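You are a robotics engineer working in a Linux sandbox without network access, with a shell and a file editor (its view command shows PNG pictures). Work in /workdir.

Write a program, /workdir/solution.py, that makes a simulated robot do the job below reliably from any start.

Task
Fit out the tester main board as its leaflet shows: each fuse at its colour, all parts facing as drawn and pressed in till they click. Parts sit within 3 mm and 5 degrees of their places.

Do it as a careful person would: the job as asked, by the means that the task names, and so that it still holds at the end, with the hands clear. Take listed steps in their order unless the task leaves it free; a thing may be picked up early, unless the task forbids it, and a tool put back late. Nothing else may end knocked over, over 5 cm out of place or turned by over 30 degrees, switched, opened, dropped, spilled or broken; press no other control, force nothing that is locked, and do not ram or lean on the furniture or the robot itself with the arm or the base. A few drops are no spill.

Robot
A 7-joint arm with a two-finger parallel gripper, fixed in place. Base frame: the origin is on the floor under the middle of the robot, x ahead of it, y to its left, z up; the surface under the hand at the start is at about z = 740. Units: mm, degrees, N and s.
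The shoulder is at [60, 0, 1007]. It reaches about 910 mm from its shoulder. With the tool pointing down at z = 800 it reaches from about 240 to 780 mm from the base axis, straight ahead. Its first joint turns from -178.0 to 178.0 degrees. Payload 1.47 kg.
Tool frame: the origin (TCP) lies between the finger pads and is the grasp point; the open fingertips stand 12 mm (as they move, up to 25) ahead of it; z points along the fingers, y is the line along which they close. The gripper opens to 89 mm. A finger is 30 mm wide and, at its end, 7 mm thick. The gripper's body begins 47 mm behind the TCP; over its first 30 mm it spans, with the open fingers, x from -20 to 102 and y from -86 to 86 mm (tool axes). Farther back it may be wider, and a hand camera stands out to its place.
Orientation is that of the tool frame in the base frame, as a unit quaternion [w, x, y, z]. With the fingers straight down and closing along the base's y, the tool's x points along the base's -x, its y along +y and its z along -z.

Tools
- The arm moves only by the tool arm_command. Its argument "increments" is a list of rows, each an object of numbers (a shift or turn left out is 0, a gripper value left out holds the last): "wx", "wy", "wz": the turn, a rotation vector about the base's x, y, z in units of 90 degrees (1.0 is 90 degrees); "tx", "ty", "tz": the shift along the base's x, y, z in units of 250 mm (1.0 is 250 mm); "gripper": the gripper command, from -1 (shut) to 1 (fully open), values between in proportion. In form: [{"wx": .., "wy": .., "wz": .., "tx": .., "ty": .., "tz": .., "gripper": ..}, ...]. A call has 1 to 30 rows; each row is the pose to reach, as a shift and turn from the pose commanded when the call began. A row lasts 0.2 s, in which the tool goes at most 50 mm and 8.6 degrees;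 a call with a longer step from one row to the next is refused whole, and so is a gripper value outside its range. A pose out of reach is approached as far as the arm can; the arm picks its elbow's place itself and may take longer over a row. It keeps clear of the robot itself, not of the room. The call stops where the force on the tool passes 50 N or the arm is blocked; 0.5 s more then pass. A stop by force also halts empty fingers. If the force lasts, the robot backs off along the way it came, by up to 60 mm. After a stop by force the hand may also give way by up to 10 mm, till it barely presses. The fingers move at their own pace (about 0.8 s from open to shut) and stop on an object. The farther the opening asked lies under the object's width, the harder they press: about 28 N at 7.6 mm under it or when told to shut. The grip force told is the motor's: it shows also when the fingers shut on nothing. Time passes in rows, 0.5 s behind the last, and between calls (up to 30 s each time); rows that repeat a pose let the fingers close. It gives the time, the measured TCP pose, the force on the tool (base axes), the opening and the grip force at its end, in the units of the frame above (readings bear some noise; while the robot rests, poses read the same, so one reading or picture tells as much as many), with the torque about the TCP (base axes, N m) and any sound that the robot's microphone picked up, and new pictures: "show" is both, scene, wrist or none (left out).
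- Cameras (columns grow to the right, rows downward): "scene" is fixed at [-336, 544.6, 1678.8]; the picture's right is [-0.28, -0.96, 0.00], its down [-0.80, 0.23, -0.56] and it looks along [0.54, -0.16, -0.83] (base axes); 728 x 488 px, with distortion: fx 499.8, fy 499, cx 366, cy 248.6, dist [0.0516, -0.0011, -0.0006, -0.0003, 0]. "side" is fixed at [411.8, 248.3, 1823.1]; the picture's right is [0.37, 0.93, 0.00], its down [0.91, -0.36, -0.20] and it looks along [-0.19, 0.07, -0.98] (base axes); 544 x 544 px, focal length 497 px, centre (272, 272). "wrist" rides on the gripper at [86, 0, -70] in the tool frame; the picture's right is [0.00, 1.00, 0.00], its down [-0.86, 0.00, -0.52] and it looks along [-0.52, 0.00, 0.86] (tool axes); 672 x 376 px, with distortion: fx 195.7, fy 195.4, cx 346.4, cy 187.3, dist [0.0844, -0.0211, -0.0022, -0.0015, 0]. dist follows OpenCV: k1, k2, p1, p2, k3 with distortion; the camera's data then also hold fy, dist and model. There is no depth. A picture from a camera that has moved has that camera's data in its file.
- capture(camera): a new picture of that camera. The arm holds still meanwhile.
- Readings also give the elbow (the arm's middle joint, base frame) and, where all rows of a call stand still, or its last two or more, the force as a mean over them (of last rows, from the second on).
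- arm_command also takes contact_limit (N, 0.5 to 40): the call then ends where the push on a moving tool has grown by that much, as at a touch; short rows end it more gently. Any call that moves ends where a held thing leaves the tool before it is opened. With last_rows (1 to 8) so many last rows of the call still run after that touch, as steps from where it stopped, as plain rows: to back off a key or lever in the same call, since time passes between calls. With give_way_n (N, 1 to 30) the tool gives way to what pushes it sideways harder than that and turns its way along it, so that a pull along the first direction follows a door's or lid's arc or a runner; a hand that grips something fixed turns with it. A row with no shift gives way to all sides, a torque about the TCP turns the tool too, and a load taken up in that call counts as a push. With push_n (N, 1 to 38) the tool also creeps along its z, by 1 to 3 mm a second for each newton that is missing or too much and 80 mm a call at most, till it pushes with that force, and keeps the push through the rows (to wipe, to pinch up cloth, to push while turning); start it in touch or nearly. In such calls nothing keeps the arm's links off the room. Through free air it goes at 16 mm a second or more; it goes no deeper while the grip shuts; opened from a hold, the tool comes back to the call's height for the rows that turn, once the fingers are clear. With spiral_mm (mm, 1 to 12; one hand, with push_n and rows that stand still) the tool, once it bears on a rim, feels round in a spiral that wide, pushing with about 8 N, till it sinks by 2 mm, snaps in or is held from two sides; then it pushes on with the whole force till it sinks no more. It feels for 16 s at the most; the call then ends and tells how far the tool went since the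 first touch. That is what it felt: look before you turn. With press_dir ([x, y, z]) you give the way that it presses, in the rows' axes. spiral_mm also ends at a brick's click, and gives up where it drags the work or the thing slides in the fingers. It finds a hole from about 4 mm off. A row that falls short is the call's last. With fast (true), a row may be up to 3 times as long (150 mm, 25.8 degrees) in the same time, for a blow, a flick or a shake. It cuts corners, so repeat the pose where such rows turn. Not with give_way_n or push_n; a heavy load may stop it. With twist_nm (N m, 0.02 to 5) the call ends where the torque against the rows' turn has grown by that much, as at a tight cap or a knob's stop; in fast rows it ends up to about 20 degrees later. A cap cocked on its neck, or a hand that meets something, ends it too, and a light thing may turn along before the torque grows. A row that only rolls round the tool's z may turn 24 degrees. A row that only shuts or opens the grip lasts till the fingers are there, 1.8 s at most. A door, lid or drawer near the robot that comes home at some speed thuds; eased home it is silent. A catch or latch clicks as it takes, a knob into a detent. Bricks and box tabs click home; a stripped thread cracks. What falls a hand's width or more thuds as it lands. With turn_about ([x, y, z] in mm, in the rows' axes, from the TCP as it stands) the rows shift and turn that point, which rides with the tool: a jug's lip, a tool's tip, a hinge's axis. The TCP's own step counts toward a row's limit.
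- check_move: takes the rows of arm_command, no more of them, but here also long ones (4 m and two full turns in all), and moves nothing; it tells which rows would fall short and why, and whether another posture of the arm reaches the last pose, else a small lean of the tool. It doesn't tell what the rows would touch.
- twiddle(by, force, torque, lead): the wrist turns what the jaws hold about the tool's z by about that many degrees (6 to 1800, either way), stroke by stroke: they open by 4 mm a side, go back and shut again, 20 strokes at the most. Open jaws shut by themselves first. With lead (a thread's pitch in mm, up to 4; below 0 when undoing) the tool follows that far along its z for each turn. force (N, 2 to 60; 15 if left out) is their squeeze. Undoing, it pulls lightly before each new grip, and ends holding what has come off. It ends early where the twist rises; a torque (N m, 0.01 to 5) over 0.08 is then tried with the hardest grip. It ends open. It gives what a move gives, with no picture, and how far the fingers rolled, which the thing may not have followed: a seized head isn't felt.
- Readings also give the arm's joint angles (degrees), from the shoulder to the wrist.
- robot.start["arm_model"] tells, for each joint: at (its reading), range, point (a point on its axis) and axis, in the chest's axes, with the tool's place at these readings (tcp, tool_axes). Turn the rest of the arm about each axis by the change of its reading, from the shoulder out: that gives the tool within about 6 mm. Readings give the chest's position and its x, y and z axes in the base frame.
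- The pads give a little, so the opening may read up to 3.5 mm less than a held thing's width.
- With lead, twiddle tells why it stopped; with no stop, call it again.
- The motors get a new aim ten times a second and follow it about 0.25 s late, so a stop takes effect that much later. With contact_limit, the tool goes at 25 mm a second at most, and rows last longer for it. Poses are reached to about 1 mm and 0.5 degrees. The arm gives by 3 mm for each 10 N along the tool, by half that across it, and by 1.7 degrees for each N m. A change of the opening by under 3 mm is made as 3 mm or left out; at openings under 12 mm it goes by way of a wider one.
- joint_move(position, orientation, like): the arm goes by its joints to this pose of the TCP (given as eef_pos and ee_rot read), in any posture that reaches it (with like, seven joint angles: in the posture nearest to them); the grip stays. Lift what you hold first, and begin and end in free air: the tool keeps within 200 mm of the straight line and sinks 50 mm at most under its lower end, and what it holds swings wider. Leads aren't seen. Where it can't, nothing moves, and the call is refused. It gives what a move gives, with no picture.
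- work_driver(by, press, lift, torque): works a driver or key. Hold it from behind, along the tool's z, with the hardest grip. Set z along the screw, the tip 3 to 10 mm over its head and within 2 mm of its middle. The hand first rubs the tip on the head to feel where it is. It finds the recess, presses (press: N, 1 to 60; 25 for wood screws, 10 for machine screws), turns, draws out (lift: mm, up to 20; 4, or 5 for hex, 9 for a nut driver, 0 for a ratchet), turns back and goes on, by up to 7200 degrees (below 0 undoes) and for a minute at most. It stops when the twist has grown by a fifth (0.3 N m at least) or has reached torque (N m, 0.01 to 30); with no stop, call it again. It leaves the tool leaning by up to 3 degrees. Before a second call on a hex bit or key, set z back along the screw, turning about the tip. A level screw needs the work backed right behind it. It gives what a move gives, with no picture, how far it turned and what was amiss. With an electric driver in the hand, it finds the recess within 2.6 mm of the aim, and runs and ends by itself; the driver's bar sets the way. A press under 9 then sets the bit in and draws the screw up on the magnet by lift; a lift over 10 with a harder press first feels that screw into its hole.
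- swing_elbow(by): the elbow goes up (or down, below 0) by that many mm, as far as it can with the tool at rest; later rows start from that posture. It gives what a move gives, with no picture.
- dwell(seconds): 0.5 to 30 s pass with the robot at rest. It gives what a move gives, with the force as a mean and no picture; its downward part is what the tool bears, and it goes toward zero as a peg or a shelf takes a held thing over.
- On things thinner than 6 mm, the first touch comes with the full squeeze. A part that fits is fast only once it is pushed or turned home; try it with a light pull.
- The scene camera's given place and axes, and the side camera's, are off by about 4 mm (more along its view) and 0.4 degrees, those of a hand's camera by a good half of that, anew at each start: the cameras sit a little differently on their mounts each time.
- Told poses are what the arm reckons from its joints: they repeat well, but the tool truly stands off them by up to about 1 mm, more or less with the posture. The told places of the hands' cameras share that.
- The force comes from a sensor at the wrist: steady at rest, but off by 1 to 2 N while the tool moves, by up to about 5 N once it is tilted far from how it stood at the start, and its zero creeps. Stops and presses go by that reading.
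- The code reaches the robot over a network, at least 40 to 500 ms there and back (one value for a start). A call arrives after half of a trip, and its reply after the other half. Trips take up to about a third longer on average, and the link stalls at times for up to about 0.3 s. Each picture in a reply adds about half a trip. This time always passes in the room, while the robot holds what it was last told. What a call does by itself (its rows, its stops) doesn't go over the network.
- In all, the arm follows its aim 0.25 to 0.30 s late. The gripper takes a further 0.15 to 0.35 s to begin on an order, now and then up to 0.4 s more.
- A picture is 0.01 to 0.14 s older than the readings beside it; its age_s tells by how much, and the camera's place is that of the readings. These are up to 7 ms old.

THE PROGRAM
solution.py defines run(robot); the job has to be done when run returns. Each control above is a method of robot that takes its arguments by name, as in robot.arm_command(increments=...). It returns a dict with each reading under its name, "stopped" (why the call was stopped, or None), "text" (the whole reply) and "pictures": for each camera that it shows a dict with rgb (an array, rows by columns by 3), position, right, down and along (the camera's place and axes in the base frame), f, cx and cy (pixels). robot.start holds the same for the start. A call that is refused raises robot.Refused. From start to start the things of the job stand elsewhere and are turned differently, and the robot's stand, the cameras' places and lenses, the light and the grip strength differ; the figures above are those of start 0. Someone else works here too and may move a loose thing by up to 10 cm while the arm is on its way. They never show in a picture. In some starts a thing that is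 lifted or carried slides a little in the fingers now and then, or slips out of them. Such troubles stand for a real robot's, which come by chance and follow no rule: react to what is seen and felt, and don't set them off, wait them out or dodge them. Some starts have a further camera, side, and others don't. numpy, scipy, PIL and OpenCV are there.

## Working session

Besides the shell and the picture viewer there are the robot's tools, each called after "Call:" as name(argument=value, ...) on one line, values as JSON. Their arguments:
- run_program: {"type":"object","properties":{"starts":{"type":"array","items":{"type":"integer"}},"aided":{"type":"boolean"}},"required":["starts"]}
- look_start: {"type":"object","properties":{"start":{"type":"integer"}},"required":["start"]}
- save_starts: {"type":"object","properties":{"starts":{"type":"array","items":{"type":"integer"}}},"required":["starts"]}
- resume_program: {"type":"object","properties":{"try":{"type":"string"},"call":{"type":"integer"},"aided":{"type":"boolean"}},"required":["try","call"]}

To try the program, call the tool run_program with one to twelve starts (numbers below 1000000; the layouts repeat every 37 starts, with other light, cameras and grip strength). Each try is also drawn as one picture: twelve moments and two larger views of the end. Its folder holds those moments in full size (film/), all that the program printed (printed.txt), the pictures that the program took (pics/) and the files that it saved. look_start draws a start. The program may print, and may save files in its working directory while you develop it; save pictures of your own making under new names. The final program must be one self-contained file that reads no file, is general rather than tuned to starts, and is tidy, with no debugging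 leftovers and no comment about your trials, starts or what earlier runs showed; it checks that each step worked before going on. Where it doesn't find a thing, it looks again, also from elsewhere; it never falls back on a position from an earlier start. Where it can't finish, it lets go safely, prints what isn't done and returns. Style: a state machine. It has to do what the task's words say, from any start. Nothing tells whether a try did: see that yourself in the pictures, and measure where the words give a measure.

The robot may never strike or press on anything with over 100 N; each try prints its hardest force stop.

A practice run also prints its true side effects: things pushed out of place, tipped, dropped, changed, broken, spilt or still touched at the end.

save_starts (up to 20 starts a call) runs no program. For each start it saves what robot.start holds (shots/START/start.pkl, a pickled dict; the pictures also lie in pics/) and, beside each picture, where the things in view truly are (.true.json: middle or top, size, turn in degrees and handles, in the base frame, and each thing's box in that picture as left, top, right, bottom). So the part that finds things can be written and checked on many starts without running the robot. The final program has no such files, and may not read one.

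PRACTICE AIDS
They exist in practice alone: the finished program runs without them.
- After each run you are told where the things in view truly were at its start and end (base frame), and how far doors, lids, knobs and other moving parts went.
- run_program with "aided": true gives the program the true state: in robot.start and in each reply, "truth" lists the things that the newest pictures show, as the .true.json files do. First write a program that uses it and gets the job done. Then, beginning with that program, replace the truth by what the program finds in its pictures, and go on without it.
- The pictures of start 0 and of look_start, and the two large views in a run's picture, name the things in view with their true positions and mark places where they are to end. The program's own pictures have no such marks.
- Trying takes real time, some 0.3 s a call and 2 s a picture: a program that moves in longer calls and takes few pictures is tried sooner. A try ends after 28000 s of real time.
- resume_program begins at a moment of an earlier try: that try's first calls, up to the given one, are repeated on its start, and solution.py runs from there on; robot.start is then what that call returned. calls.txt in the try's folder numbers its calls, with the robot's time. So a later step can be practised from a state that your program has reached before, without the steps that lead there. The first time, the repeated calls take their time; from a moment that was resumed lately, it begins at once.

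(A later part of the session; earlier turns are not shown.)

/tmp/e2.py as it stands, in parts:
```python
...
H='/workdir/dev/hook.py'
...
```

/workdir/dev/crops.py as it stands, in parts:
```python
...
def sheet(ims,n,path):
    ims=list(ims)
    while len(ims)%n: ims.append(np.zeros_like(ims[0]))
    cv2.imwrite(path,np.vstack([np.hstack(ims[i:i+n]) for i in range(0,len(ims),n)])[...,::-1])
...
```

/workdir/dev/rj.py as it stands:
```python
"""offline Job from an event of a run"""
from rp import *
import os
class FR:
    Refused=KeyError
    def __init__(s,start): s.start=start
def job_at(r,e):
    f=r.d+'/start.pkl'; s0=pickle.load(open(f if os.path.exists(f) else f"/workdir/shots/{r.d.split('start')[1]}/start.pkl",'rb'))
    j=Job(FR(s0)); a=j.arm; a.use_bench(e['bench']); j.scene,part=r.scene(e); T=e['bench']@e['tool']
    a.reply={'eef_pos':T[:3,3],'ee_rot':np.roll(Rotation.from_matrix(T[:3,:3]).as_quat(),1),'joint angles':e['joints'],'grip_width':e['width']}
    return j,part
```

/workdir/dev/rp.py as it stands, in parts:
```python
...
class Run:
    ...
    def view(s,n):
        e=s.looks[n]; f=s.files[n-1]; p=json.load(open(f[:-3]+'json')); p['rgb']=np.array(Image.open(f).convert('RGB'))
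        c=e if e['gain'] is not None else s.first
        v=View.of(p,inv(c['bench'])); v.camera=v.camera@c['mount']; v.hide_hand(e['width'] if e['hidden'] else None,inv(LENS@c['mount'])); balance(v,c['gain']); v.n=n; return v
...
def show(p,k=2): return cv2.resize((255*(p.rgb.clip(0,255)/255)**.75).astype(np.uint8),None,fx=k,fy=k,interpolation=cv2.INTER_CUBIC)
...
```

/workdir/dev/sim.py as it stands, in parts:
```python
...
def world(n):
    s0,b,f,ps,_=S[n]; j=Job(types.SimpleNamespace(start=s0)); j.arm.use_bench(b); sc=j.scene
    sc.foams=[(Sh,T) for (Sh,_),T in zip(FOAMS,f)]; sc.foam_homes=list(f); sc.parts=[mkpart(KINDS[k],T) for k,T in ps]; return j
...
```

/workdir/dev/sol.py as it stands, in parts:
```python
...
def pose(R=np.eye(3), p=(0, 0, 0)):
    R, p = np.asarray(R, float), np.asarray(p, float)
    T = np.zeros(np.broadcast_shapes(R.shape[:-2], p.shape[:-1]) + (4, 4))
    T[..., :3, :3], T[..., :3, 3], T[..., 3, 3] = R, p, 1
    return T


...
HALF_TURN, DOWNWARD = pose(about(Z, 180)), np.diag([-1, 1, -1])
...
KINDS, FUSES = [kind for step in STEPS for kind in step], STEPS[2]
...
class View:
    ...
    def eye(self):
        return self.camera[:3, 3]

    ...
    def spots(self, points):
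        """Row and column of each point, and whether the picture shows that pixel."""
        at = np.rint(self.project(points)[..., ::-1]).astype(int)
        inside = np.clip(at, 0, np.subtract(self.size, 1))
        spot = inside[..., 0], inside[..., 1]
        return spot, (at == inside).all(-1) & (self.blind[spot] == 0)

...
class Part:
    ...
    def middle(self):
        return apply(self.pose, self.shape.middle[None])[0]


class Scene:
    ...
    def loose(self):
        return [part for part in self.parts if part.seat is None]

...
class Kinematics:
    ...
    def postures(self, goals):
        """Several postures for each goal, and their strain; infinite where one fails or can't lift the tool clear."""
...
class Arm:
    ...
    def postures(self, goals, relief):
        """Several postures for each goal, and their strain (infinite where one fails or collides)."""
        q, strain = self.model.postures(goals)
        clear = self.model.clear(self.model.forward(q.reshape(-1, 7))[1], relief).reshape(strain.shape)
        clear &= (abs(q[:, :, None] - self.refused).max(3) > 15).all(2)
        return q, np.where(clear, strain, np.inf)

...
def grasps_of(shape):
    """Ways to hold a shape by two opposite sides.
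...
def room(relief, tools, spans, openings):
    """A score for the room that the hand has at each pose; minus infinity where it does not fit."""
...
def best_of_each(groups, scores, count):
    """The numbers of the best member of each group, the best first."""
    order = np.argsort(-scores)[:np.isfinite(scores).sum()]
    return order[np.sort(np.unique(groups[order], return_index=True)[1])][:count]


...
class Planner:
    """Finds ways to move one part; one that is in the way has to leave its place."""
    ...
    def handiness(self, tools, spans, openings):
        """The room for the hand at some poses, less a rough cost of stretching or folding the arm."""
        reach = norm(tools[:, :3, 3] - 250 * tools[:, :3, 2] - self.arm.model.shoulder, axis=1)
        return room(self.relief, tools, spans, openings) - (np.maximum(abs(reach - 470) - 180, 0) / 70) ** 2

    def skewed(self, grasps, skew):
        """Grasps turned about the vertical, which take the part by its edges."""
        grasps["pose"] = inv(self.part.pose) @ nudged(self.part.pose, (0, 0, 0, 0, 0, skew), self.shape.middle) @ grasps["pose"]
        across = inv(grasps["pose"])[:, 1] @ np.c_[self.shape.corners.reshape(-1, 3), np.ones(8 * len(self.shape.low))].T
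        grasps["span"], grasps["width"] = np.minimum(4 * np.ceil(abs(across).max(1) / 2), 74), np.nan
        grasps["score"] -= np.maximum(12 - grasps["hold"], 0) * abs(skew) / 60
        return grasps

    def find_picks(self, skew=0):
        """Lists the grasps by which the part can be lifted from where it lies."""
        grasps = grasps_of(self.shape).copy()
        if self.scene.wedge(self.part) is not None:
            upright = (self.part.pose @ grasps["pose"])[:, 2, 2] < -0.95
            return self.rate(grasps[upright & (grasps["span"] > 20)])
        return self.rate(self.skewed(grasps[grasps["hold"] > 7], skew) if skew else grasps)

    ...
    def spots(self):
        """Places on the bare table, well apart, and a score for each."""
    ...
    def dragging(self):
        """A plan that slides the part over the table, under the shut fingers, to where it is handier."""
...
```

```bash
cd /workdir/dev; export OMP_NUM_THREADS=1 OPENBLAS_NUM_THREADS=1; sed -n '103,114p' ../runs/040_start88/log.txt | cut -c1-160; cat > /tmp/o2.py <<'E'
from rj import *
from sim import desc
r=Run('040_start88')
P=[e for e in r.E if e['tag']=='plan' and e['part'] is not None and KINDS[e['parts'][e['part']][0]].name=='yellow fuse']
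e=P[3]; j,f=job_at(r,e); a=j.arm; sc=j.scene
print([(p.kind.name[:8],p.middle.round().tolist()) for p in sc.parts if p.seat is None])
pl=Planner(a,sc,f); seat=f.kind.seats[0]
G=grasps_of(f.shape); G=G[(G['span']>25)&(G['span']<32)&(G['hold']>5.5)]
tools=seat@G['pose']; r=room(pl.relief,tools,G['span'],G['span']+8)
L=best_of_each(G['attitude'],r+G['score'],99)
q,st=a.postures(tools[L],pl.relief)
rows=[]
for i,k in enumerate(L):
    T=tools[k]; lean=np.degrees(np.arctan2(-T[1,2],-T[2,2])); b=st[i].argmin()
    if abs(lean)>20: rows.append((round(lean),'cam'+('+y' if T[1,0]>0 else '-y'),round(G['hold'][k]),round(r[k],1),round(st[i,b],1),G['pose'][k][:3,3].round().tolist()))
for x in sorted(rows): print(*x)
pl.find_picks(); pk=pl.picks; L=best_of_each(pk['attitude'],pk['score'],99)
for k in L:
    T=f.pose@pk['pose'][k]; U=seat@pk['pose'][k]
    if abs(U[2,2])>.4 and U[2,2]<0: print('pick',round(np.degrees(np.arccos(-T[2,2]))*np.sign(T[2,0])),pk['hold'][k].round(),pk['score'][k].round(1),pk['pose'][k][:3,3].round().tolist(),[room(pl.relief,(seat@H@pk['pose'][k])[None],pk['span'][[k]],pk['span'][[k]]+8).round(1) for H in (np.eye(4),HALF_TURN)])
E
python3 - < /tmp/o2.py
```

```text
[972s] PLAN yellow fuse [-365,130,-11] up[0.0,1.0,0.1] x h8 +14 57>-30 s-6.3 IN 4 cpu2
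  confirm 79 True [-0.5,-0.1,0.3] q [4.1,4.1] a 818
  inhand 80 [-0.2,0.3,-0.2,-0,0,-0] c 1.95 e 0.67 a 807 w 29.20 [4.1,4.1,3.7,4.2]
[1001s] PLAN yellow fuse [-355,-10,-11] up[0.0,1.0,0.1] x h7 +14 49>-37 s-6.1 IN 4 cpu2
  confirm 81 True [0.4,-0,0.1] q [4.2,4.2] a 815
  refused it found no way there; nothing moved
  swing False [-12,-25,-6,166,-113,-9,-81] [52,-4,0,147,-67,56,49] []
  refused it found no way there; nothing moved
  swing False [-12,-25,-6,166,-113,-9,-81] [52,-4,0,147,-67,56,49] []
  refused it found no way there; nothing moved
  swing False [-12,-25,-6,166,-113,-9,-81] [24,-26,2,167,-82,27,-18] []
  inhand 82 [0.1,0.1,0.1,-0,0,0] c 2.04 e 0.71 a 816 w 29.20 [4.3,4.3,4.3]
[('yellow f', [-355.0, -85.0, -11.0]), ('terminal', [66.0, -164.0, -7.0]), ('terminal', [161.0, 84.0, -7.0]), ('terminal', [372.0, -74.0, -7.0]), ('terminal', [258.0, -156.0, -7.0]), ('controll', [-131.0, -158.0, -5.0])]
-68 cam+y 11 -1.8 inf [0.0, -13.0, 27.0]
-60 cam+y 11 -1.2 inf [0.0, -11.0, 28.0]
-60 cam-y 7 -2.2 inf [0.0, -12.0, 39.0]
-53 cam+y 11 -0.8 inf [0.0, -9.0, 30.0]
-53 cam-y 11 -1.2 inf [0.0, -10.0, 31.0]
-45 cam+y 9 -0.5 4.7 [0.0, -17.0, 28.0]
-45 cam-y 9 -0.5 4.6 [0.0, -17.0, 28.0]
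-38 cam+y 10 -0.3 3.5 [0.0, -13.0, 29.0]
-38 cam-y 10 -0.3 3.2 [0.0, -13.0, 29.0]
-30 cam+y 10 -0.1 3.2 [0.0, -10.0, 30.0]
-30 cam-y 10 -0.1 3.1 [0.0, -10.0, 30.0]
-23 cam+y 11 -0.1 1.7 [0.0, -7.0, 29.0]
-23 cam-y 11 -0.1 1.9 [0.0, -7.0, 29.0]
22 cam+y 11 -0.1 0.0 [0.0, -1.0, 32.0]
22 cam-y 11 -0.1 3.8 [0.0, -1.0, 32.0]
30 cam+y 11 -0.1 0.0 [0.0, -1.0, 32.0]
30 cam-y 11 -0.1 4.4 [0.0, -1.0, 32.0]
37 cam+y 10 -0.8 0.0 [0.0, 7.0, 35.0]
37 cam-y 10 -0.8 2.1 [0.0, 7.0, 35.0]
45 cam+y 9 -1.3 0.0 [0.0, -6.0, 26.0]
45 cam-y 9 -1.1 1.7 [0.0, 9.0, 37.0]
52 cam-y 7 -1.7 1.4 [0.0, -2.0, 32.0]
pick -27 8.0 2.4 [0.0, 25.0, 19.0] [array([-inf]), array([-3.2])]
pick 27 8.0 2.2 [0.0, 25.0, 19.0] [array([-inf]), array([-inf])]
pick 34 7.0 1.8 [0.0, 25.0, 23.0] [array([-inf]), array([-inf])]
pick -34 6.0 1.8 [0.0, 26.0, 24.0] [array([-inf]), array([-0.8])]
pick 42 8.0 1.5 [0.0, 24.0, 23.0] [array([-inf]), array([-1.])]
pick 49 6.0 1.1 [0.0, 24.0, 28.0] [array([-inf]), array([-0.3])]
pick 57 6.0 0.4 [0.0, 24.0, 28.0] [array([-inf]), array([-0.1])]
```

```bash
cd /workdir/dev; export OMP_NUM_THREADS=1 OPENBLAS_NUM_THREADS=1; ls ../shots | tr '\n' ' '; python3 - <<'E'
from sim import *
for n in sorted(S):
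    j=world(n); a=j.arm; print(n,a.bench[:3,3].round(),round(np.degrees(np.arctan2(a.bench[1,0],a.bench[0,0]))),a.model.shoulder.round())
E
ls ../shots/15; head -c 1500 ../shots/15/*scene.true.json 2>/dev/null || ls ../shots/15/*; cat collect.py | head -30; ls
```

```text
0 1 10 11 12 13 14 15 16 17 18 19 2 20 21 22 23 24 25 26 3 4 5 6 7 8 9 0 [257. 428. 753.] -45 [ 163. -442.  254.]
1 [399. 498. 754.] -45 [ 112. -592.  253.]
2 [365. 392. 754.] -45 [  62. -493.  253.]
3 [435. 462. 754.] -45 [  62. -592.  253.]
4 [295. 463. 754.] -45 [ 162. -494.  253.]
5 [364. 463. 754.] -45 [ 112. -542.  253.]
6 [535. 170. 754.] -90 [ 170. -475.  252.]
7 [399. 357. 755.] -45 [  12. -492.  252.]
8 [294. 392. 755.] -45 [ 111. -443.  252.]
9 [434. 120. 755.] -90 [ 121. -374.  252.]
10 [293. 463. 754.] -45 [ 162. -492.  253.]
11 [258. 498. 754.] -45 [ 211. -492.  253.]
12 [435. 171. 754.] -90 [ 170. -375.  253.]
13 [434.  69. 754.] -90 [  69. -374.  253.]
14 [435.  19. 754.] -90 [  19. -375.  253.]
20 [365. 464. 755.] -45 [ 112. -544.  252.]
21 [294. 392. 754.] -45 [ 112. -443.  253.]
24 [364. 321. 755.] -45 [  12. -442.  252.]
pics
start.pkl
../shots/15/start.pkl

../shots/15/pics:
000_scene.json
000_scene.png
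000_scene.true.json
000_side.json
000_side.png
000_side.true.json
000_wrist.json
000_wrist.png
000_wrist.true.json
from ph2 import *
from loc0 import locate
CAM=np.array([85.5,0,-70.35])
def views():
    out=[]
    R0=Rz(-90)@DOWN
    for y,xs in ((-120,range(-360,361,120)),(30,range(360,-361,-120))):
        for i,x in enumerate(xs): out.append(((x,y,205),(20 if i%2 else -20),25))
    out+=[((-60,0,165),90,0),((-60,-130,200),0,45),((60,-130,200),0,45),((60,0,165),-90,0),((0,40,170),0,0)]
    return [pose(Rz(yaw)@Rx(lean)@R0,np.array(e)-Rz(yaw)@Rx(lean)@R0@CAM) for e,yaw,lean in out]
def run(robot):
    b=locate(robot.start['pictures'].values())
    a=A(robot,[b[1],b[2],754,b[3]]); log=[]
    for T in views():
        T=a.B@T
        for i in range(20):
            q,c=a.k.postures(T)
            if c.min()<2.5 and q[0][c.argmin()][3]<165: break
            d=unit((T[:3,3]-[60,0,0])*[1,1,0]); T[:3,3]+=d*(15 if np.linalg.norm(T[:2,3]-[60,0])<450 else -15)
        q,c=q[0],c[0]; c=c+(abs(q-a.last['joint angles']).max(1)/200)**2; q4=Rotation.from_matrix(T[:3,:3]).as_quat()
        try: a.last=robot.joint_move(position=T[:3,3].tolist(),orientation=[float(q4[3]),*map(float,q4[:3])],like=q[c.argmin()].tolist())
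        except robot.Refused as e: print('refused',len(log),q[c.argmin()],str(e)[:60]); continue
        if a.last['stopped'] or abs(a.last['joint angles']-q[c.argmin()]).max()>8: print(len(log),a.last['stopped'],q[c.argmin()],a.last['joint angles'])
        r=robot.capture(camera='wrist'); log.append(dict(T=T,p=a.last['eef_pos'],q=a.last['ee_rot'],w=a.last['grip_width'],pic=r['pictures']['wrist'],keys=list(r)))
    pickle.dump(dict(board=b,log=log),open('survey.pkl','wb'))
__pycache__
boards.pkl
build.py
c1.py
c2.py
c3.py
c39.py
c39b.py
c41.py
cal.pkl
cal.py
call.py
cf.py
collect.py
core0.py
crops.py
ctl.py
ctl2.py
d.py
dbg.py
dbg2.py
det.py
dimfit.py
ed.py
ev.py
fitboard.py
fitparts.py
fo.py
fo2.py
foam.py
geo.py
grip.py
grip2.py
hook.py
inh.py
ini.py
items.pkl
items.py
kin.py
last.py
leaf.py
learn.py
lg.py
lg2.py
loc0.py
logsheet.py
mem.py
mkitems.py
mot.py
orth.py
paint_hand.txt
ph2.py
phys.py
pl.py
pu.py
rj.py
rp.py
scenes.pkl
self.py
sim.py
sol.py
st.py
sur.py
sur2.py
t1.py
t2.py
t3.py
t4.py
t5.py
t6.py
tex.py
tex2.py
tru.py
xp.py
```

```bash
cd /workdir; cat src/34_parts.py; cat src/24_relief.py
```

```text
# ---------------------------------------------------------------- finding the parts

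FACES = turn([0 * X, 90 * X, -90 * X, 180 * X, 90 * Y, -90 * Y])
QUARTER_TURNS = (about(Z, np.arange(4) * 90)[:, None] @ FACES).reshape(-1, 3, 3)


class Fit:
    """A pose of a shape and how well it explains some pictures.

    `colours` and `edges` tell how well each match; `lead` is its score's lead over other ways to lie.
    """

    def __init__(self, shape, patches, T, moves, reaches=(3, 2, 2)):
        self.pose, self.edges = align_edges(shape, patches, T, moves, reaches)
        (evidence,), (self.area,) = evidence_for(shape, patches, self.pose[None], 1.2)
        self.colours = evidence / (self.area + 50)
        self.score, self.lead = evidence + 2.5 * self.edges * shape.typical_area, 0

    @property
    def quality(self):
        return self.colours + 2.5 * self.edges


def evidence_for(shape, patches, poses, step):
    """The evidence for poses, less a penalty for reaching into the fixtures, and the area shown."""
    score, area = np.sum([patch.match(shape, poses, step) for patch in patches], axis=0) / len(patches)
    under = TABLE - 1 - shape.lowest(poses)
    inside = -2 - ground().gap(poses, shape.core, Relief.TIGHT)
    return score - 60 * np.maximum(np.maximum(under, inside), 0), area


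def improve(shape, patches, poses, moves, step=2.5, rounds=6):
    return climb(lambda tries: evidence_for(shape, patches, tries, step)[0], poses, moves, shape.middle, rounds)


def distinct(poses, scores, count, angle):
    """The best poses that differ from one another."""
    chosen = []
    for i in np.argsort(-scores)[:600]:
        if len(chosen) < count and np.all((angle_between(poses[chosen], poses[i]) > angle)
                                          | (norm(poses[chosen, :3, 3] - poses[i, :3, 3], axis=1) > 9)):
            chosen.append(i)
    return poses[chosen]


def at_rest(shape, T):
    """The nearest pose in which the shape rests on a level top, and the moves that keep it so."""
    downs = shape.rests @ T[:3, :3].T
    T = nudged(T, np.r_[0, 0, 0, rotvec(swing(downs[downs[:, 2].argmin()], -Z))], shape.middle)
    gap = shape.lowest(T) - TABLE
    return (lifted(T, -gap), SLIDE) if gap < 5 else (T, LEVEL)


def judge(kind, patches, poses, trust=0):
    """The best fit near some poses: as they are, turned back to front, or laid to rest.

    Fits that face as the first pose does have their score raised by `trust`.
    """
    shape, first = kind.shape, poses[0]
    if not kind.reversible:
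        poses = np.concatenate([poses, poses @ HALF_TURN])
    poses = distinct(*improve(shape, patches, poses, 1.3 * FREE), 4, 15)
    fits = [Fit(shape, patches, T, FREE) for T in poses]
    for T, moves in [at_rest(shape, fit.pose) for fit in fits]:
        fits.append(Fit(shape, patches, improve(shape, patches, T[None], moves)[0][0], moves))
        fits[-1].score *= 1.03
    for fit in fits:
        fit.score += trust * (kind.turned(fit.pose, first) < 60)
    best = max(fits, key=lambda fit: fit.score)
    best.lead = best.score - max([0] + [fit.score for fit in fits if kind.turned(fit.pose, best.pose) > 30])
    return best


def search(kind, patches, point):
    """The best fit of a kind of part near a point, however it may lie; None if nothing comes close."""
    shape, rng = kind.shape, np.random.default_rng(1)
    body = shape.corners[0].mean(0)
    level = (about(Z, np.arange(0, 360, 12))[:, None] @ FACES).reshape(-1, 3, 3)
    R = np.concatenate([np.tile(level, (6, 1, 1)), Rotation.random(2000, random_state=1).as_matrix()])
    poses = pose(R, point + rng.normal(size=(len(R), 3)) * 3.5 - R @ body)
    poses = distinct(poses, evidence_for(shape, patches[:4], poses, 4.5)[0], 40, 25)
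    poses, scores = improve(shape, patches[:4], poses, 4 * FREE, 4.5, 7)
    if scores.max() < 200:
        return None
    rolled = poses[scores.argmax()] @ pose(QUARTER_TURNS, shape.middle - QUARTER_TURNS @ shape.middle)
    poses = np.concatenate([distinct(poses, scores, 8, 25), rolled])
    return judge(kind, patches, distinct(*improve(shape, patches, poses, 2.5 * FREE, 3.5), 4, 25))


def fit_in_hand(kind, view, bodies, expected, tool):
    """The fit of a held part where it is expected, unless it is clearly back to front or has slid.

    One view tells little along its line of sight, so the part is not moved that way without need.
    """
    shape, (x, y, z) = kind.shape, tool[:3, :3].T
    middle = apply(expected, shape.middle[None])[0]
    patches = [view.patch(middle, 42, 2).against(bodies)]
    across = np.c_[[np.cross(y, unit(middle - view.eye)), 0.2 * y], np.zeros((2, 3))]
    along_pads = np.c_[[x, 0.2 * y, z, 0 * y], np.outer((0, 0, 0, 3), y)]
    still, reversed_fit = (Fit(shape, patches, T, across) for T in (expected, expected @ HALF_TURN))
    seeds = distinct(*improve(shape, patches, np.array([expected] * 4), 3 * along_pads, 2.5, 8), 2, 8)
    rivals = [Fit(shape, patches, T, along_pads) for T in seeds] + [reversed_fit]
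    return max([still] + [fit for fit in rivals if fit.score > still.score + (0.3 if fit is reversed_fit else 0.7) * shape.typical_area], key=lambda fit: fit.score)


class Part:
    """A part on the bench: where it lies, the views taken since it got there, its seat once it is in."""

    def __init__(self, kind, fit, views):
        self.kind, self.shape, self.fit, self.pose, self.views = kind, kind.shape, fit, fit.pose, list(views)
        self.seat, self.examined, self.pressed = None, False, False
        self.moves, self.places, self.failed_grasps = 0, [], []

    @property
    def doubtful(self):
        return not self.examined and (self.fit.lead < 250 or self.fit.quality < 1.3 * self.kind.believable)

    @property
    def middle(self):
        return apply(self.pose, self.shape.middle[None])[0]


class Scene:
    """What is known to stand on the bench."""

    def __init__(self):
        self.foams, self.foam_homes = [(shape, pose(p=place)) for shape, place in FOAMS], None
        self.parts, self.gone = [], []

    def bodies(self, *without):
        return FIXTURES + self.foams + [(part.shape, part.pose) for part in self.parts if part not in without]

    def loose(self):
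        return [part for part in self.parts if part.seat is None]

    def free_seats(self, kind):
        return [seat for seat in kind.seats if not any(part.seat is seat for part in self.parts)]

    def open_seats(self, part):
        """The free seats for a part on which no other part lies."""
        others = Relief([(other.shape, other.pose) for other in self.loose() if other is not part])
        return [seat for seat in self.free_seats(part.kind) if others.gap(seat, part.shape.skin(4.5)[0], Relief.SNUG) > 0]

    def missing(self, kind):
        return len(kind.seats) - sum(part.kind is kind for part in self.parts)

    def wedge(self, part):
        """For a fuse with a blade stuck in a foam beside its pockets, the move that takes that foam home."""
        for (shape, T), home, pockets in zip(self.foams, self.foam_homes, POCKETS):
            ends = apply(inv(T) @ part.pose, BLADE_ENDS)
            in_foam = ((ends > shape.bounds[0]) & (ends < shape.bounds[1] + Z)).all(1)
            in_pocket = (abs(ends[:, None, :2] - pockets[:, :2]) < pockets[:, 2:] / 2 + 2.5).all(2).any(1)
            if part.kind in FUSES and part.pose[2, 2] > 0.85 and (in_foam & ~in_pocket).sum() > 1:
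                return home @ inv(T)

    def seat_under(self, part):
        """The free seat in which a part stands, if any."""
        for seat in self.free_seats(part.kind):
            if norm((part.pose - seat)[:3, 3] * (2, 2, 1)) < 6.5 and part.kind.turned(part.pose, seat) < 12:
                return seat

    def drop(self, part):
        """Forgets where a part is."""
        self.parts.remove(part)
        self.gone.append(part)

    def recall(self, part):
        """Gives a part that has been found anew the history of the nearest one of its kind that was lost."""
        lost = [old for old in self.gone if old.kind is part.kind]
        if lost:
            old = min(lost, key=lambda old: norm(old.middle - part.middle))
            part.moves, part.places, part.failed_grasps = old.moves, old.places, old.failed_grasps
            part.pressed = old.pressed
            self.gone.remove(old)

    def patches(self, views, point, without=None):
        """Cut-outs round a point from the nearest views that show it, each from another side."""
        chosen = []
        for view in nearest_views(views, point, 12):
            if len(chosen) < 6 and all(unit(view.eye - point) @ unit(other.eye - point) < 0.99 for other in chosen):
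                chosen.append(view)
        return [view.patch(point, 42, 1.5).against(self.bodies(without)) for view in chosen]

    def refit(self, part):
        patches = self.patches(part.views, part.middle, part)
        if patches:
            part.fit = judge(part.kind, patches, part.pose[None], 300 * (part.moves > 0))
            part.pose = part.fit.pose

    def votes(self, views, points, paints):
        """How far the views agree that each point has each paint, where nothing known has it."""
        total, count = np.zeros((len(points), len(paints))), np.ones((len(points), 1))
        for view in views:
            spot, shown = view.spots(points)
            if shown.any():
                depth, gain = view.evidence(self.bodies(), paints)
                gain = cv2.GaussianBlur(np.maximum(gain, 0), (0, 0), 2).reshape(gain.shape)
                shown &= view.local(points)[:, 2] < depth[spot]
                weight = (shown * (200 / norm(points - view.eye, axis=1)) ** 2)[:, None]
                total, count = total + weight * np.sqrt(gain[spot] / 3), count + weight
        return total / count

    def wanted(self, kind):
        """Whether parts of a kind are missing, not counting those that fit badly."""
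        sure = [part for part in self.parts if part.kind is kind and part.fit.quality > 1.4 * kind.believable]
        return self.missing(kind) > 0 or len(sure) < len(kind.seats)

    def discover(self, views, low=(-400, -195), high=(405, 215)):
        """Adds the missing parts that the views show between two corners of the bench."""
        kinds, known = [kind for kind in KINDS if self.missing(kind) > 0], len(self.parts)
        paints = sorted({kind.paint for kind in KINDS})
        points = grid(np.arange(low[0], high[0], 5), np.arange(low[1], high[1], 5), np.arange(TABLE + 4, 46, 5))
        votes, searches = self.votes(views, points, paints), 0
        surroundings = Relief([(SURROUNDINGS, np.eye(4))])
        while searches < 50:
            votes[:, [not any(self.wanted(kind) for kind in kinds if kind.paint == paint) for paint in paints]] = 0
            i, j = np.unravel_index(votes.argmax(), votes.shape)
            if votes[i, j] < 0.27:
                break
            likely = [kind for kind in kinds if votes[i, paints.index(kind.paint)] > 0.6 * votes[i, j]]
            votes[norm(points - points[i], axis=1) < 16, j] = 0
            patches = self.patches(views, points[i])
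            if not patches or np.median([patch.central(paints[j]) for patch in patches]) < 0.5:
                continue
            searches += 1
            fits = [(search(kind, patches, points[i]), kind) for kind in likely]
            fit, kind = max(fits, key=lambda found: found[0].score if found[0] else 0)
            if fit and fit.quality > kind.believable:
                part = Part(kind, fit, views)
                if surroundings.gap(pose(p=part.middle * (1, 1, 0)), TABLE * Z[None], Relief.TIGHT) >= 0:
                    self.parts.append(part)
                near = abs(apply(inv(fit.pose), points) - kind.shape.middle) - kind.shape.size / 2
                votes[near.max(1) < 4] = 0
                votes[near.max(1) < 14, j] *= 0.6
        for part in self.parts[known:]:
            self.refit(part)
        for part in sorted(self.parts[known:], key=lambda part: part.fit.quality):
            if self.missing(part.kind) < 0 or part.fit.quality < part.kind.believable:
                self.parts.remove(part)
        for part in self.parts[known:]:
            self.recall(part)

    def start_over(self, views):
        """Finds the foams anew, and all loose parts but those that show where they were put."""
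        self.foams = [(shape, slide_to_fit(views, shape, T, 14)) for shape, T in self.foams]
        self.foam_homes = self.foam_homes or [T for _, T in self.foams]
        for part in self.loose():
            if not (part.moves and self.shows(part, views)):
                self.drop(part)
        self.discover(views)

    def revise(self, views, point):
        """Refits or drops the loose things near a point, and finds those that have come there."""
        for i, (shape, T) in enumerate(self.foams):
            if len(views) > 1 and (abs(apply(inv(T), point[None])) < shape.size / 2)[0, :2].all():
                self.foams[i] = shape, slide_to_fit(views, shape, T, 7)
        for part in self.loose():
            if norm((part.middle - point)[:2]) < 60 and len(self.patches(views, part.middle, part)) > 1:
                part.views = views + [view for view in part.views if self.shows(part, views)]
                self.refit(part)
                if part.fit.quality < 1.3 * part.kind.believable:
                    self.drop(part)
        known = len(self.parts)
        self.discover(views, np.maximum(point[:2] - 130, (-400, -195)), np.minimum(point[:2] + 130, (405, 215)))
        for part in self.parts[known:] + [part for part in self.parts if norm((part.middle - point)[:2]) < 30]:
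            part.examined = norm((part.middle - point)[:2]) < 60

    def shows(self, part, views):
        """Whether some views show a part just where it is thought to be."""
        patches = self.patches(views, part.middle, part)
        fit = patches and Fit(part.shape, patches, part.pose, FREE)
        return bool(fit) and fit.quality > 1.2 * part.kind.believable and norm((fit.pose - part.pose)[:3, 3]) < 2

    def confirm(self, part, view):
        """Whether one view shows a part about where it is thought to be; if so, corrects its place."""
        patches = self.patches([view], part.middle, part)
        if not patches:
            return False
        slid = improve(part.shape, patches, part.pose[None], 2 * SLIDE)[0][0]
        fits = [Fit(part.shape, patches, T, SLIDE) for T in (part.pose, slid)]
        fit = fits[int(fits[1].score > 1.1 * fits[0].score)]
        if fit.quality > part.kind.believable:
            part.pose, part.views = fit.pose, part.views + [view]
        return fit.quality > part.kind.believable

    def put(self, part, T):
        """Notes that a part has been moved; it then comes first in the list."""
        part.places.append(part.pose)
        part.pose, part.views, part.failed_grasps, part.examined, part.pressed = T, [], [], True, False
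        self.parts.insert(0, self.parts.pop(self.parts.index(part)))

    def in_seat(self, part, views):
        """Whether some views show a part right down in its seat and facing as it should."""
        patches = self.patches(views, part.middle, part)
        if not patches:
            return True
        fit, *rivals = (Fit(part.shape, patches, T, FREE) for T in (part.pose, part.pose @ HALF_TURN, lifted(part.pose, 4)))
        best = max([fit] + [rival for rival in rivals if rival.score > 1.1 * fit.score], key=lambda fit: fit.score)
        return (best.quality > 0.6 * part.kind.believable and norm((best.pose - part.seat)[:3, 3]) < 2.6
                and part.kind.turned(best.pose, part.seat) < 8)


# ---------------------------------------------------------------- free space

class Relief:
    """Height maps of bodies, one for each of MARGINS by which the bodies are widened."""
    MARGINS, CORNER, SIZE = (1, 3, 6, 14), np.array([-560, -480]), np.array([1240, 800])
    TIGHT, SNUG, ROOMY, WIDE = range(4)

    def __init__(self, bodies):
        self.height = np.full((len(self.MARGINS), *self.SIZE), TABLE, np.float32)
        for shape, T in bodies:
            window, height = self.tile(shape, T.tobytes())
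            np.maximum(self.height[window], height, out=self.height[window])

    @classmethod
    @lru_cache(64)
    def tile(cls, shape, packed_pose):
        T = np.frombuffer(packed_pose).reshape(4, 4)
        corners = apply(T, shape.corners)[..., :2] - cls.CORNER
        first, last = (np.clip(ends, 0, cls.SIZE).astype(int) for ends in (corners.min(1) - 2, corners.max(1) + 2))
        start, stop = np.maximum(first.min(0) - 15, 0), np.minimum(last.max(0) + 15, cls.SIZE)
        height = np.full(stop - start, TABLE, np.float32)
        for low, high, a, b in zip(shape.low, shape.high, first, last):
            above = grid(np.arange(a[0], b[0]), np.arange(a[1], b[1]), [1000]) + [*cls.CORNER, 0]
            top = 1000 - cut(low - [0.3, 0.3, 0], high + [0.3, 0.3, 0], apply(inv(T), above), -T[2, :3])[0]
            window = height[a[0] - start[0]:b[0] - start[0], a[1] - start[1]:b[1] - start[1]]
            np.maximum(window, top.reshape(b - a), out=window)
        discs = [cv2.getStructuringElement(cv2.MORPH_ELLIPSE, (2 * r + 1,) * 2) for r in cls.MARGINS]
        return np.s_[:, start[0]:stop[0], start[1]:stop[1]], np.array([cv2.dilate(height, disc) for disc in discs])

    def gaps(self, poses, points, level):
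        """How far above the map each point is when it rides on each pose."""
        points = np.c_[points, np.ones(len(points))].T.astype(np.float32)
        x, y, z = np.moveaxis(poses[..., :3, :], -2, 0).astype(np.float32) @ points
        i, j = (np.clip(v + np.float32(0.5 - corner), 0, size - 1).astype(np.int32)
                for v, corner, size in zip((x, y), self.CORNER, self.SIZE))
        return z - self.height[level].take(i * self.SIZE[1] + j)

    def gap(self, poses, points, level):
        """The least of the gaps for each pose."""
        batches = np.array_split(poses, len(poses) // 400) if len(poses) > 800 else [poses]
        least = [self.gaps(batch, points, level).min(-1) for batch in batches]
        return np.concatenate(least) if len(least) > 1 else least[0]


@lru_cache(None)
def ground():
    return Relief([(BOARD, np.eye(4))])
```

```bash
cd /workdir/dev; export OMP_NUM_THREADS=1 OPENBLAS_NUM_THREADS=1; cat ../src/32_bench.py | head -70; cat ../src/22_models.py; python3 rp.py f 040_start94 8 9 10 11
```

```text
# ---------------------------------------------------------------- finding the board

FREE = np.diag([1.0, 1, 1, 3, 3, 3])
LEVEL, SLIDE = FREE[[0, 1, 2, 5]], FREE[[0, 1, 5]]


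def from_above(view, xs, ys, z):
    """The picture laid out on a level plane, with rows along x."""
    at = view.project(grid(xs, ys, [z])).reshape(len(xs), len(ys), 2)
    shown = cv2.remap(1 - view.blind, at, None, cv2.INTER_NEAREST)
    return cv2.remap(view.rgb, at, None, cv2.INTER_LINEAR) * shown[..., None]


def spot_board(views, height):
    """A rough pose of the green board between its pink foams, or None; views are in the base frame."""
    ticks, near = np.arange(-960, 961, 8.0), np.arange(-320, 321, 8.0)
    green = pink = np.float32(0)
    for view in views:
        r, g, b = np.moveaxis(from_above(view, ticks, ticks, height) + 8, 2, 0)
        green = green + (g > 1.15 * np.maximum(r, b))
        pink = pink + ((r > 1.22 * g) & (b > 0.85 * g) & (r > 1.15 * b))
    best, found = 400, None
    for yaw in range(-180, 180, 3):
        R = about(Z, yaw)
        x, y = abs(grid(near, near) @ R[:2, :2]).T.reshape(2, len(near), -1)
        board = 1.5 * ((x < 140) & (y < 84)) - 0.5 * ((x < 165) & (y < 109))
        foams = 1.0 * ((abs(x - 238) < 52) & (y < 90)) - ((x < 175) & (y < 90))
        fits = [cv2.filter2D(np.minimum(seen, 2), -1, mask.astype(np.float32))
                for seen, mask in ((green, board), (pink, foams))]
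        score = (fits[0] + fits[1]) * (np.minimum(*fits) > 100)
        score *= np.add.outer(ticks * R[0, 1], ticks * R[1, 1]) > 0
        i, j = np.unravel_index(score.argmax(), score.shape)
        if score[i, j] > best:
            best, found = score[i, j], pose(R, (ticks[i], ticks[j], height))
    return found


def table_colours(view):
    """The picture's colours at places where there is mostly bare table."""
    points = grid(np.arange(-400, 400, 8), np.arange(-175, 220, 8), [TABLE])
    x, y = abs(points[:, 0]), points[:, 1]
    spot, shown = view.spots(points[(x > 335) | (y < -100) & (x < 185) | (y < -155) | (y > 125) & (x > 240)])
    return view.rgb[spot][shown]


def balance(view, gain):
    """Takes out the camera's colour cast with `gain`, then evens out the exposure."""
    colours = table_colours(view) * gain
    greys = colours[norm(tones(colours)[:, 1:], axis=1) < 0.1].mean(1)
    view.tint *= gain * (np.clip(GREY / np.median(greys), 0.8, 1.25) if len(greys) > 60 else 1)


def climb(score, poses, moves, pivot, rounds, brood=16):
    """Improves each pose by ever smaller random mixes of some moves; gives poses and scores."""
    rng = np.random.default_rng(0)
    for i in range(rounds):
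        mix = rng.normal(size=(len(poses), brood, len(moves))) * 0.75 ** i
        mix *= rng.random(mix.shape) < 0.6
        mix[:, 0] = 0
        tries = nudged(poses[:, None], mix @ moves, pivot)
        scores = score(tries.reshape(-1, 4, 4)).reshape(-1, brood)
        poses = tries[np.arange(len(tries)), scores.argmax(1)]
    return poses, scores.max(1)


def align_edges(shape, patches, T, moves, reaches):
    """Moves a pose till the shape's edges lie on the pictures'; also gives the share that then do."""
    for reach in reaches:
        found = [patch.edges(shape, T, 1.5, reach, patch.depth) for patch in patches]

# ---------------------------------------------------------------- the bench and its parts

TABLE, FOAM_TOP = -14.0, 6.0
HALF_TURN, DOWNWARD = pose(about(Z, 180)), np.diag([-1, 1, -1])
COLUMNS = (-108, -52, 4, 60)
MODULE_ROW, RELAY_ROW, FUSE_ROW, TERMINAL_ROW, LABEL_ROW = 58, 19, -20, -58.2, -36.8
MODULE_SEAT, RELAY_SEAT, FUSE_SEAT, TERMINAL_SEAT = 8.5, 10.75, 14.7, 10.7
CONTROLLER_SEAT = (113, 10, 8.6)
FUSE_COLOURS = ("green", "red", "yellow", "orange")


def socket(paint, x, y, size, top, slots):
    """A socket with dark slots, which are given as (x, y, width, depth) from its middle."""
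    return [box(paint, span(x, size[0]), span(y, size[1]), (0, top))] + [
        box("black", span(x + dx, width), span(y + dy, depth), (top, top + 0.05), paint == "white")
        for dx, dy, width, depth in slots]


def board_shape():
    boxes = [box("laminate", span(0, 279), span(0, 167.4), (-1.6, 0)),
             box("metal", span(0, 284), span(0, 174), (TABLE, -10), False),
             box("metal", span(0, 322), span(0, 20), (TABLE, -10), False)]
    for x, colour in zip(COLUMNS, FUSE_COLOURS):
        boxes += socket("black", x, MODULE_ROW, (30, 24), MODULE_SEAT, [])
        boxes += socket("white", x, RELAY_ROW, (30.4, 24.4), RELAY_SEAT, [(0, -6, 20, 2), (0, 6, 12, 2)])
        boxes += socket("black", x, FUSE_ROW, (32, 12), FUSE_SEAT, [])
        boxes += socket("green", x, TERMINAL_ROW - 0.8, (33, 12.4), TERMINAL_SEAT - 0.7, [(0, 0, 28, 7)])
        boxes += [box("white", span(x, 34.8), span(LABEL_ROW, 14.8), (0, 0.05)),
                  box(colour, span(x, 32), span(LABEL_ROW, 12), (0, 0.1), False)]
    x, y, top = CONTROLLER_SEAT
    return Shape(*boxes, *socket("black", x, y, (26, 48), top, []))


BOARD = board_shape()
BENCH = Shape(box("table", (-900, 400), (-185, 260), (TABLE - 20, TABLE)))
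LEAFLET = Shape(box("anything", span(0, 420), (0, 1), (-5, 297)))
LEAFLET_POSE = pose(about(X, -29.8), (0, 109.5, TABLE + 5))
FOAMS = ((Shape(box("pink", span(0, 116), span(0, 239), (TABLE, FOAM_TOP))), (-255, -23.5, 0)),
         (Shape(box("pink", span(0, 116), span(0, 183), (TABLE, FOAM_TOP))), (255, 4.5, 0)))
POCKETS = (  # in each foam, as (x, y, width, depth)
    np.array([(x, *rest) for x in (-32, 32) for rest in ((101.3, 21, 15), (51.4, 21, 15), (8.5, 25, 2), (-28.6, 25, 2))]
             + [(0, -88.6, 20, 40)]),
    np.array([(x, *rest) for x in (-32, 32) for rest in ((73.3, 22, 18), (23.3, 22, 18), (-24.6, 28, 7), (-71.4, 28, 7))]))
FIXTURES = [(BENCH, np.eye(4)), (BOARD, np.eye(4)), (LEAFLET, LEAFLET_POSE)]
SURROUNDINGS = Shape(box("anything", (-560, 680), (260, 320), (TABLE, 900)),
                     box("anything", (412, 680), (-480, 260), (TABLE, -4)),
                     box("anything", (440, 680), (-480, 5), (TABLE, 35)),
                     box("anything", (-560, -400), (-135, 12), (TABLE, 0)),
                     box("anything", (-560, -460), (50, 260), (TABLE, 90)),
                     box("anything", (-460, -415), (140, 175), (TABLE, -5)))

MODULE = Shape(
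    box("purple", span(0, 32), span(0, 23.7), (2.5, 4.1)),
    box("fins", span(0, 29.9), (-11.4, 2.7), (4.1, 7.3), False),
    *[box("fins", span(4.07 * (i - 3.5), 1.5), (-11.5, 2.8), (4.1, 21)) for i in range(8)],
    box("gaps", span(0, 28), (-11, 2.3), (7.3, 20.5), False),
    *[box("black", span(x, 6.2), span(7.3, 6.2), (4.1, 15), False) for x in (-8, 8)],
    *[box("metal", span(x, 5.4), span(7.3, 5.4), (15, 15.1), False) for x in (-8, 8)],
    *[box("black", span(0, width), span(y, 2.5), (0, 2.5), False) for y, width in ((-8, 21), (8, 13))],
    *[box("gold", span(0, width), span(y, 0.6), (-7, 0), False) for y, width in ((-8, 20), (8, 12))])
RELAY = Shape(
    box("blue", span(0, 27.4), span(0, 21.4), (4, 33.5)),
    box("black", span(0, 27.8), span(0, 21.8), (0, 4)),
    box("lettering", span(0, 21.4), (1.7, 6.8), (33.5, 33.55), False),
    box("lettering", span(0, 21), (-5.2, -1.7), (33.5, 33.55), False),
    *[box("gold", span(x, 4.8), span(y, 1.2), (-8.1, 0))
      for x, y in ((-6.5, -6), (0, -6), (6.5, -6), (-3.25, 6), (3.25, 6))])
TERMINAL = Shape(
    box("green", span(0, 30.6), span(0, 14.4), (0, 19.6)),
    box("green", span(0, 27.2), span(0, 5), (-8.2, 0)),
    *[box("hole", span(7.6 * (i - 1.5), 4.8), (-7.25, -7.2), (6.7, 13.3)) for i in range(4)],
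    *[box("screw", span(7.6 * (i - 1.5), 4), span(0.7, 4), (19.6, 19.65), False) for i in range(4)])
CONTROLLER = Shape(
    box("maroon", span(0, 26), span(0, 54), (2.5, 4.1)),
    box("metal", span(0, 23.7), (-11.9, 24), (4.1, 11.5)),
    box("white", span(0, 20), (-5.9, 18.2), (11.5, 11.55)),
    box("metal", span(0, 8.4), (-27.4, -20.4), (4.1, 6.8)),
    *[box("black", span(x, 4.6), span(0, 46), (0, 2.5), False) for x in (-9, 9)],
    *[box("gold", span(x, 0.6), span(0, length), (-7, 0), False) for x, length in ((-9, 29), (9, 39))])
BLADE_ENDS = grid((-11, -5, 5, 11), [0], [-12.6])


def fuse_shape(colour):
    return Shape(box(colour, span(0, 29), span(0, 6.5), (0, 18.3)),
                 box(colour, span(0, 29), span(0, 8.6), (18.3, 21.3)),
                 *[box("metal", span(x, 8.2), span(0, 1), (-12.6, 0)) for x in (-8, 8)])


class Kind:
    """A sort of part: its shape, the poses that it is to end in, the least quality of a true fit."""

    def __init__(self, name, shape, seats, believable, reversible=False):
        self.name, self.shape, self.believable, self.reversible = name, shape, believable, reversible
        self.paint, self.seats = shape.paint[0], [pose(p=seat) for seat in seats]

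    def turned(self, A, B):
        """The angle between two poses of such a part."""
        return min(angle_between(A, B), angle_between(A @ HALF_TURN, B) if self.reversible else 180)


STEPS = (
    [Kind("load module", MODULE, [(x, MODULE_ROW, MODULE_SEAT) for x in COLUMNS], 1.45)],
    [Kind("relay", RELAY, [(x, RELAY_ROW, RELAY_SEAT) for x in COLUMNS], 2.2)],
    [Kind(f"{colour} fuse", fuse_shape(colour), [(x, FUSE_ROW, FUSE_SEAT)], 2.0, True)
     for x, colour in zip(COLUMNS, FUSE_COLOURS)],
    [Kind("terminal block", TERMINAL, [(x, TERMINAL_ROW, TERMINAL_SEAT) for x in COLUMNS], 2.2)],
    [Kind("controller", CONTROLLER, [CONTROLLER_SEAT], 1.6)])
KINDS, FUSES = [kind for step in STEPS for kind in step], STEPS[2]
```

View /tmp/a.png

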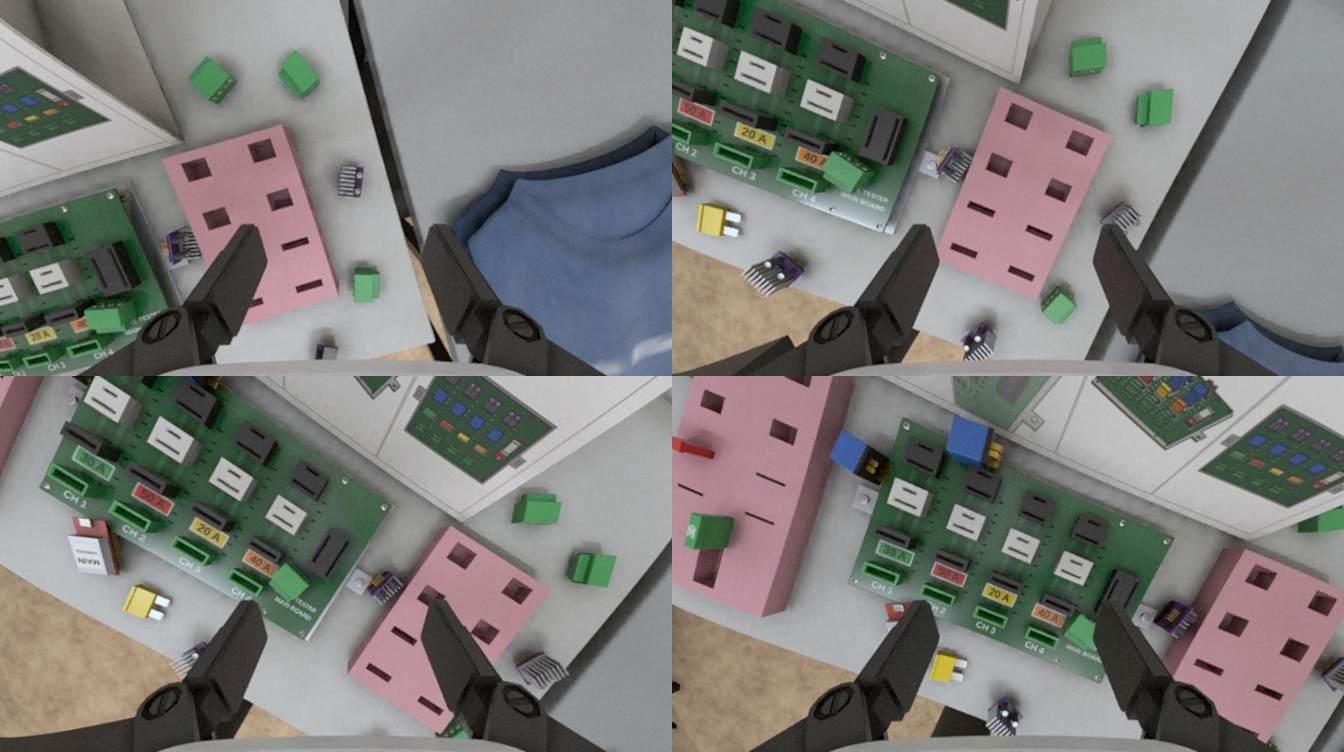

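```bash
cd /workdir/dev; export OMP_NUM_THREADS=1 OPENBLAS_NUM_THREADS=1; python3 rp.py f 040_start94 12 13 ; cat > /tmp/o3.py <<'E'
from rj import *
from sim import desc
r=Run('040_start94')
e=[e for e in r.E if e['tag']=='plan' and e['part'] is None][0]; j,_=job_at(r,e); a=j.arm; sc=j.scene
f=[p for p in sc.loose() if p.kind.name=='relay'][0]; print(f.middle.round(),f.pose[:3,:3].round(2).tolist(),a.model.shoulder.round())
pl=Planner(a,sc,f)
for skew in (0,-40,-20,20,40):
    G=grasps_of(f.shape).copy()
    if skew: G=pl.skewed(G[G['hold']>7],skew)
    T=f.pose@G['pose']; h=pl.handiness(T,G['span'],G['span']+8); L=best_of_each(G['attitude'],h+G['score'],90)
    q,st=a.model.postures(T[L]); reach=norm(T[L][:,:3,3]-250*T[L][:,:3,2]-a.model.shoulder,axis=1)
    print(skew,len(L),np.isfinite(st.min(1)).sum(),'reach',reach.min().round())
    for i in np.argsort(reach)[:3]: print('   ',T[L[i]][:3,2].round(2),T[L[i]][:3,0].round(2),reach[i].round(),st[i].min().round(1),q[i,st[i].argmin()].round())
print(pl.dragging())
E
python3 - < /tmp/o3.py
```

```text
[-65.  85.  10.] [[0.1, -0.01, -0.99], [-0.99, -0.0, -0.1], [-0.0, 1.0, -0.01]] [ 112. -542.  253.]
0 16 16 reach 419.0
    [-0.09  0.92 -0.38] [-0.05  0.38  0.92] 419.0 3.2 [  36.   37.   29.  122. -160.   47.  153.]
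    [-0.08  0.86 -0.5 ] [-0.06  0.5   0.87] 426.0 2.5 [  41.   35.   23.  117. -153.   34.  151.]
    [-0.08  0.79 -0.61] [-0.07  0.61  0.79] 441.0 2.1 [  48.   34.   14.  111. -144.   21.  145.]
-40 23 23 reach 503.0
    [-0.76  0.52 -0.39] [-0.32  0.22  0.92] 503.0 1.3 [  39.   40.    9.  109.  107.   48. -150.]
    [-0.71  0.48 -0.51] [-0.42  0.28  0.86] 506.0 1.2 [  41.   39.   11.  107.  101.   39. -143.]
    [-0.65  0.44 -0.61] [-0.51  0.35  0.79] 512.0 1.0 [  45.   37.    9.  107.   93.   32. -132.]
-20 6 6 reach 466.0
    [ 0.23  0.9  -0.38] [0.09 0.37 0.92] 466.0 1.7 [  65.   37.    8.  116. -126.   52.  152.]
    [ 0.22  0.84 -0.5 ] [0.12 0.49 0.87] 470.0 1.5 [  73.   35.   -3.  113. -119.   38.  148.]
    [ 0.2   0.77 -0.61] [0.14 0.59 0.79] 480.0 1.3 [  71.   34.   -5.  110. -109.   28.  137.]
20 23 22 reach 424.0
    [-0.37  0.78 -0.5 ] [-0.22  0.45  0.87] 424.0 2.6 [  84.   35.  -26.  117.  155.   34. -151.]
    [-0.34  0.72 -0.61] [-0.27  0.55  0.79] 437.0 2.2 [  76.   34.  -16.  112.  147.   21. -147.]
    [-0.3   0.64 -0.71] [-0.31  0.63  0.71] 457.0 1.7 [  75.   35.  -12.  108.  129.   11. -130.]
40 26 26 reach 463.0
    [-0.62  0.61 -0.5 ] [-0.36  0.34  0.87] 463.0 1.6 [  51.   35.    2.  114.  121.   38. -150.]
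    [-0.57  0.56 -0.61] [-0.44  0.42  0.79] 472.0 1.3 [  52.   34.    3.  112.  112.   28. -140.]
    [-0.5   0.5  -0.71] [-0.51  0.49  0.71] 487.0 1.0 [  54.   34.    5.  110.   97.   21. -124.]
None
```

View /tmp/a.png

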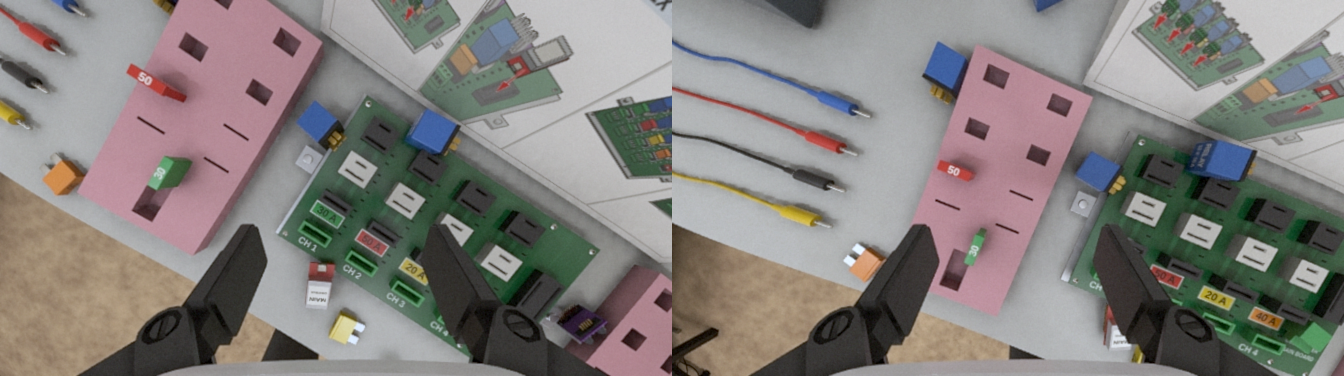

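```bash
cd /workdir/dev; export OMP_NUM_THREADS=1 OPENBLAS_NUM_THREADS=1; sed -i "s/^e=\[e for e in r.E if e\['tag'\]=='plan' and e\['part'\] is None\]\[0\]/e=[e for e in r.E if e['tag']=='survey'][1]/" /tmp/o3.py; python3 - < /tmp/o3.py; python3 - <<'E'
from rp import *
r=Run('040_start94'); pt=np.array([-271,175,-3.])
V=[r.view(n) for n in list(range(1,20))+list(range(71,110))]
V=sorted([v for v in V if v.spots(pt[None])[1][0]],key=lambda v:norm(v.eye-pt))[:2]; print([v.n for v in V])
sheet([show(v,1) for v in V],2,'/tmp/a.png')
E
```

```text
[-77. 157.  39.] [[-0.86, -0.09, -0.51], [0.48, -0.49, -0.73], [-0.18, -0.87, 0.46]] [ 112. -542.  253.]
[102, 103]Traceback (most recent call last):
  File "<stdin>", line 12, in <module>
    return umr_minimum(a, axis, None, out, keepdims, initial, where)
ValueError: zero-size array to reduction operation minimum which has no identity
```

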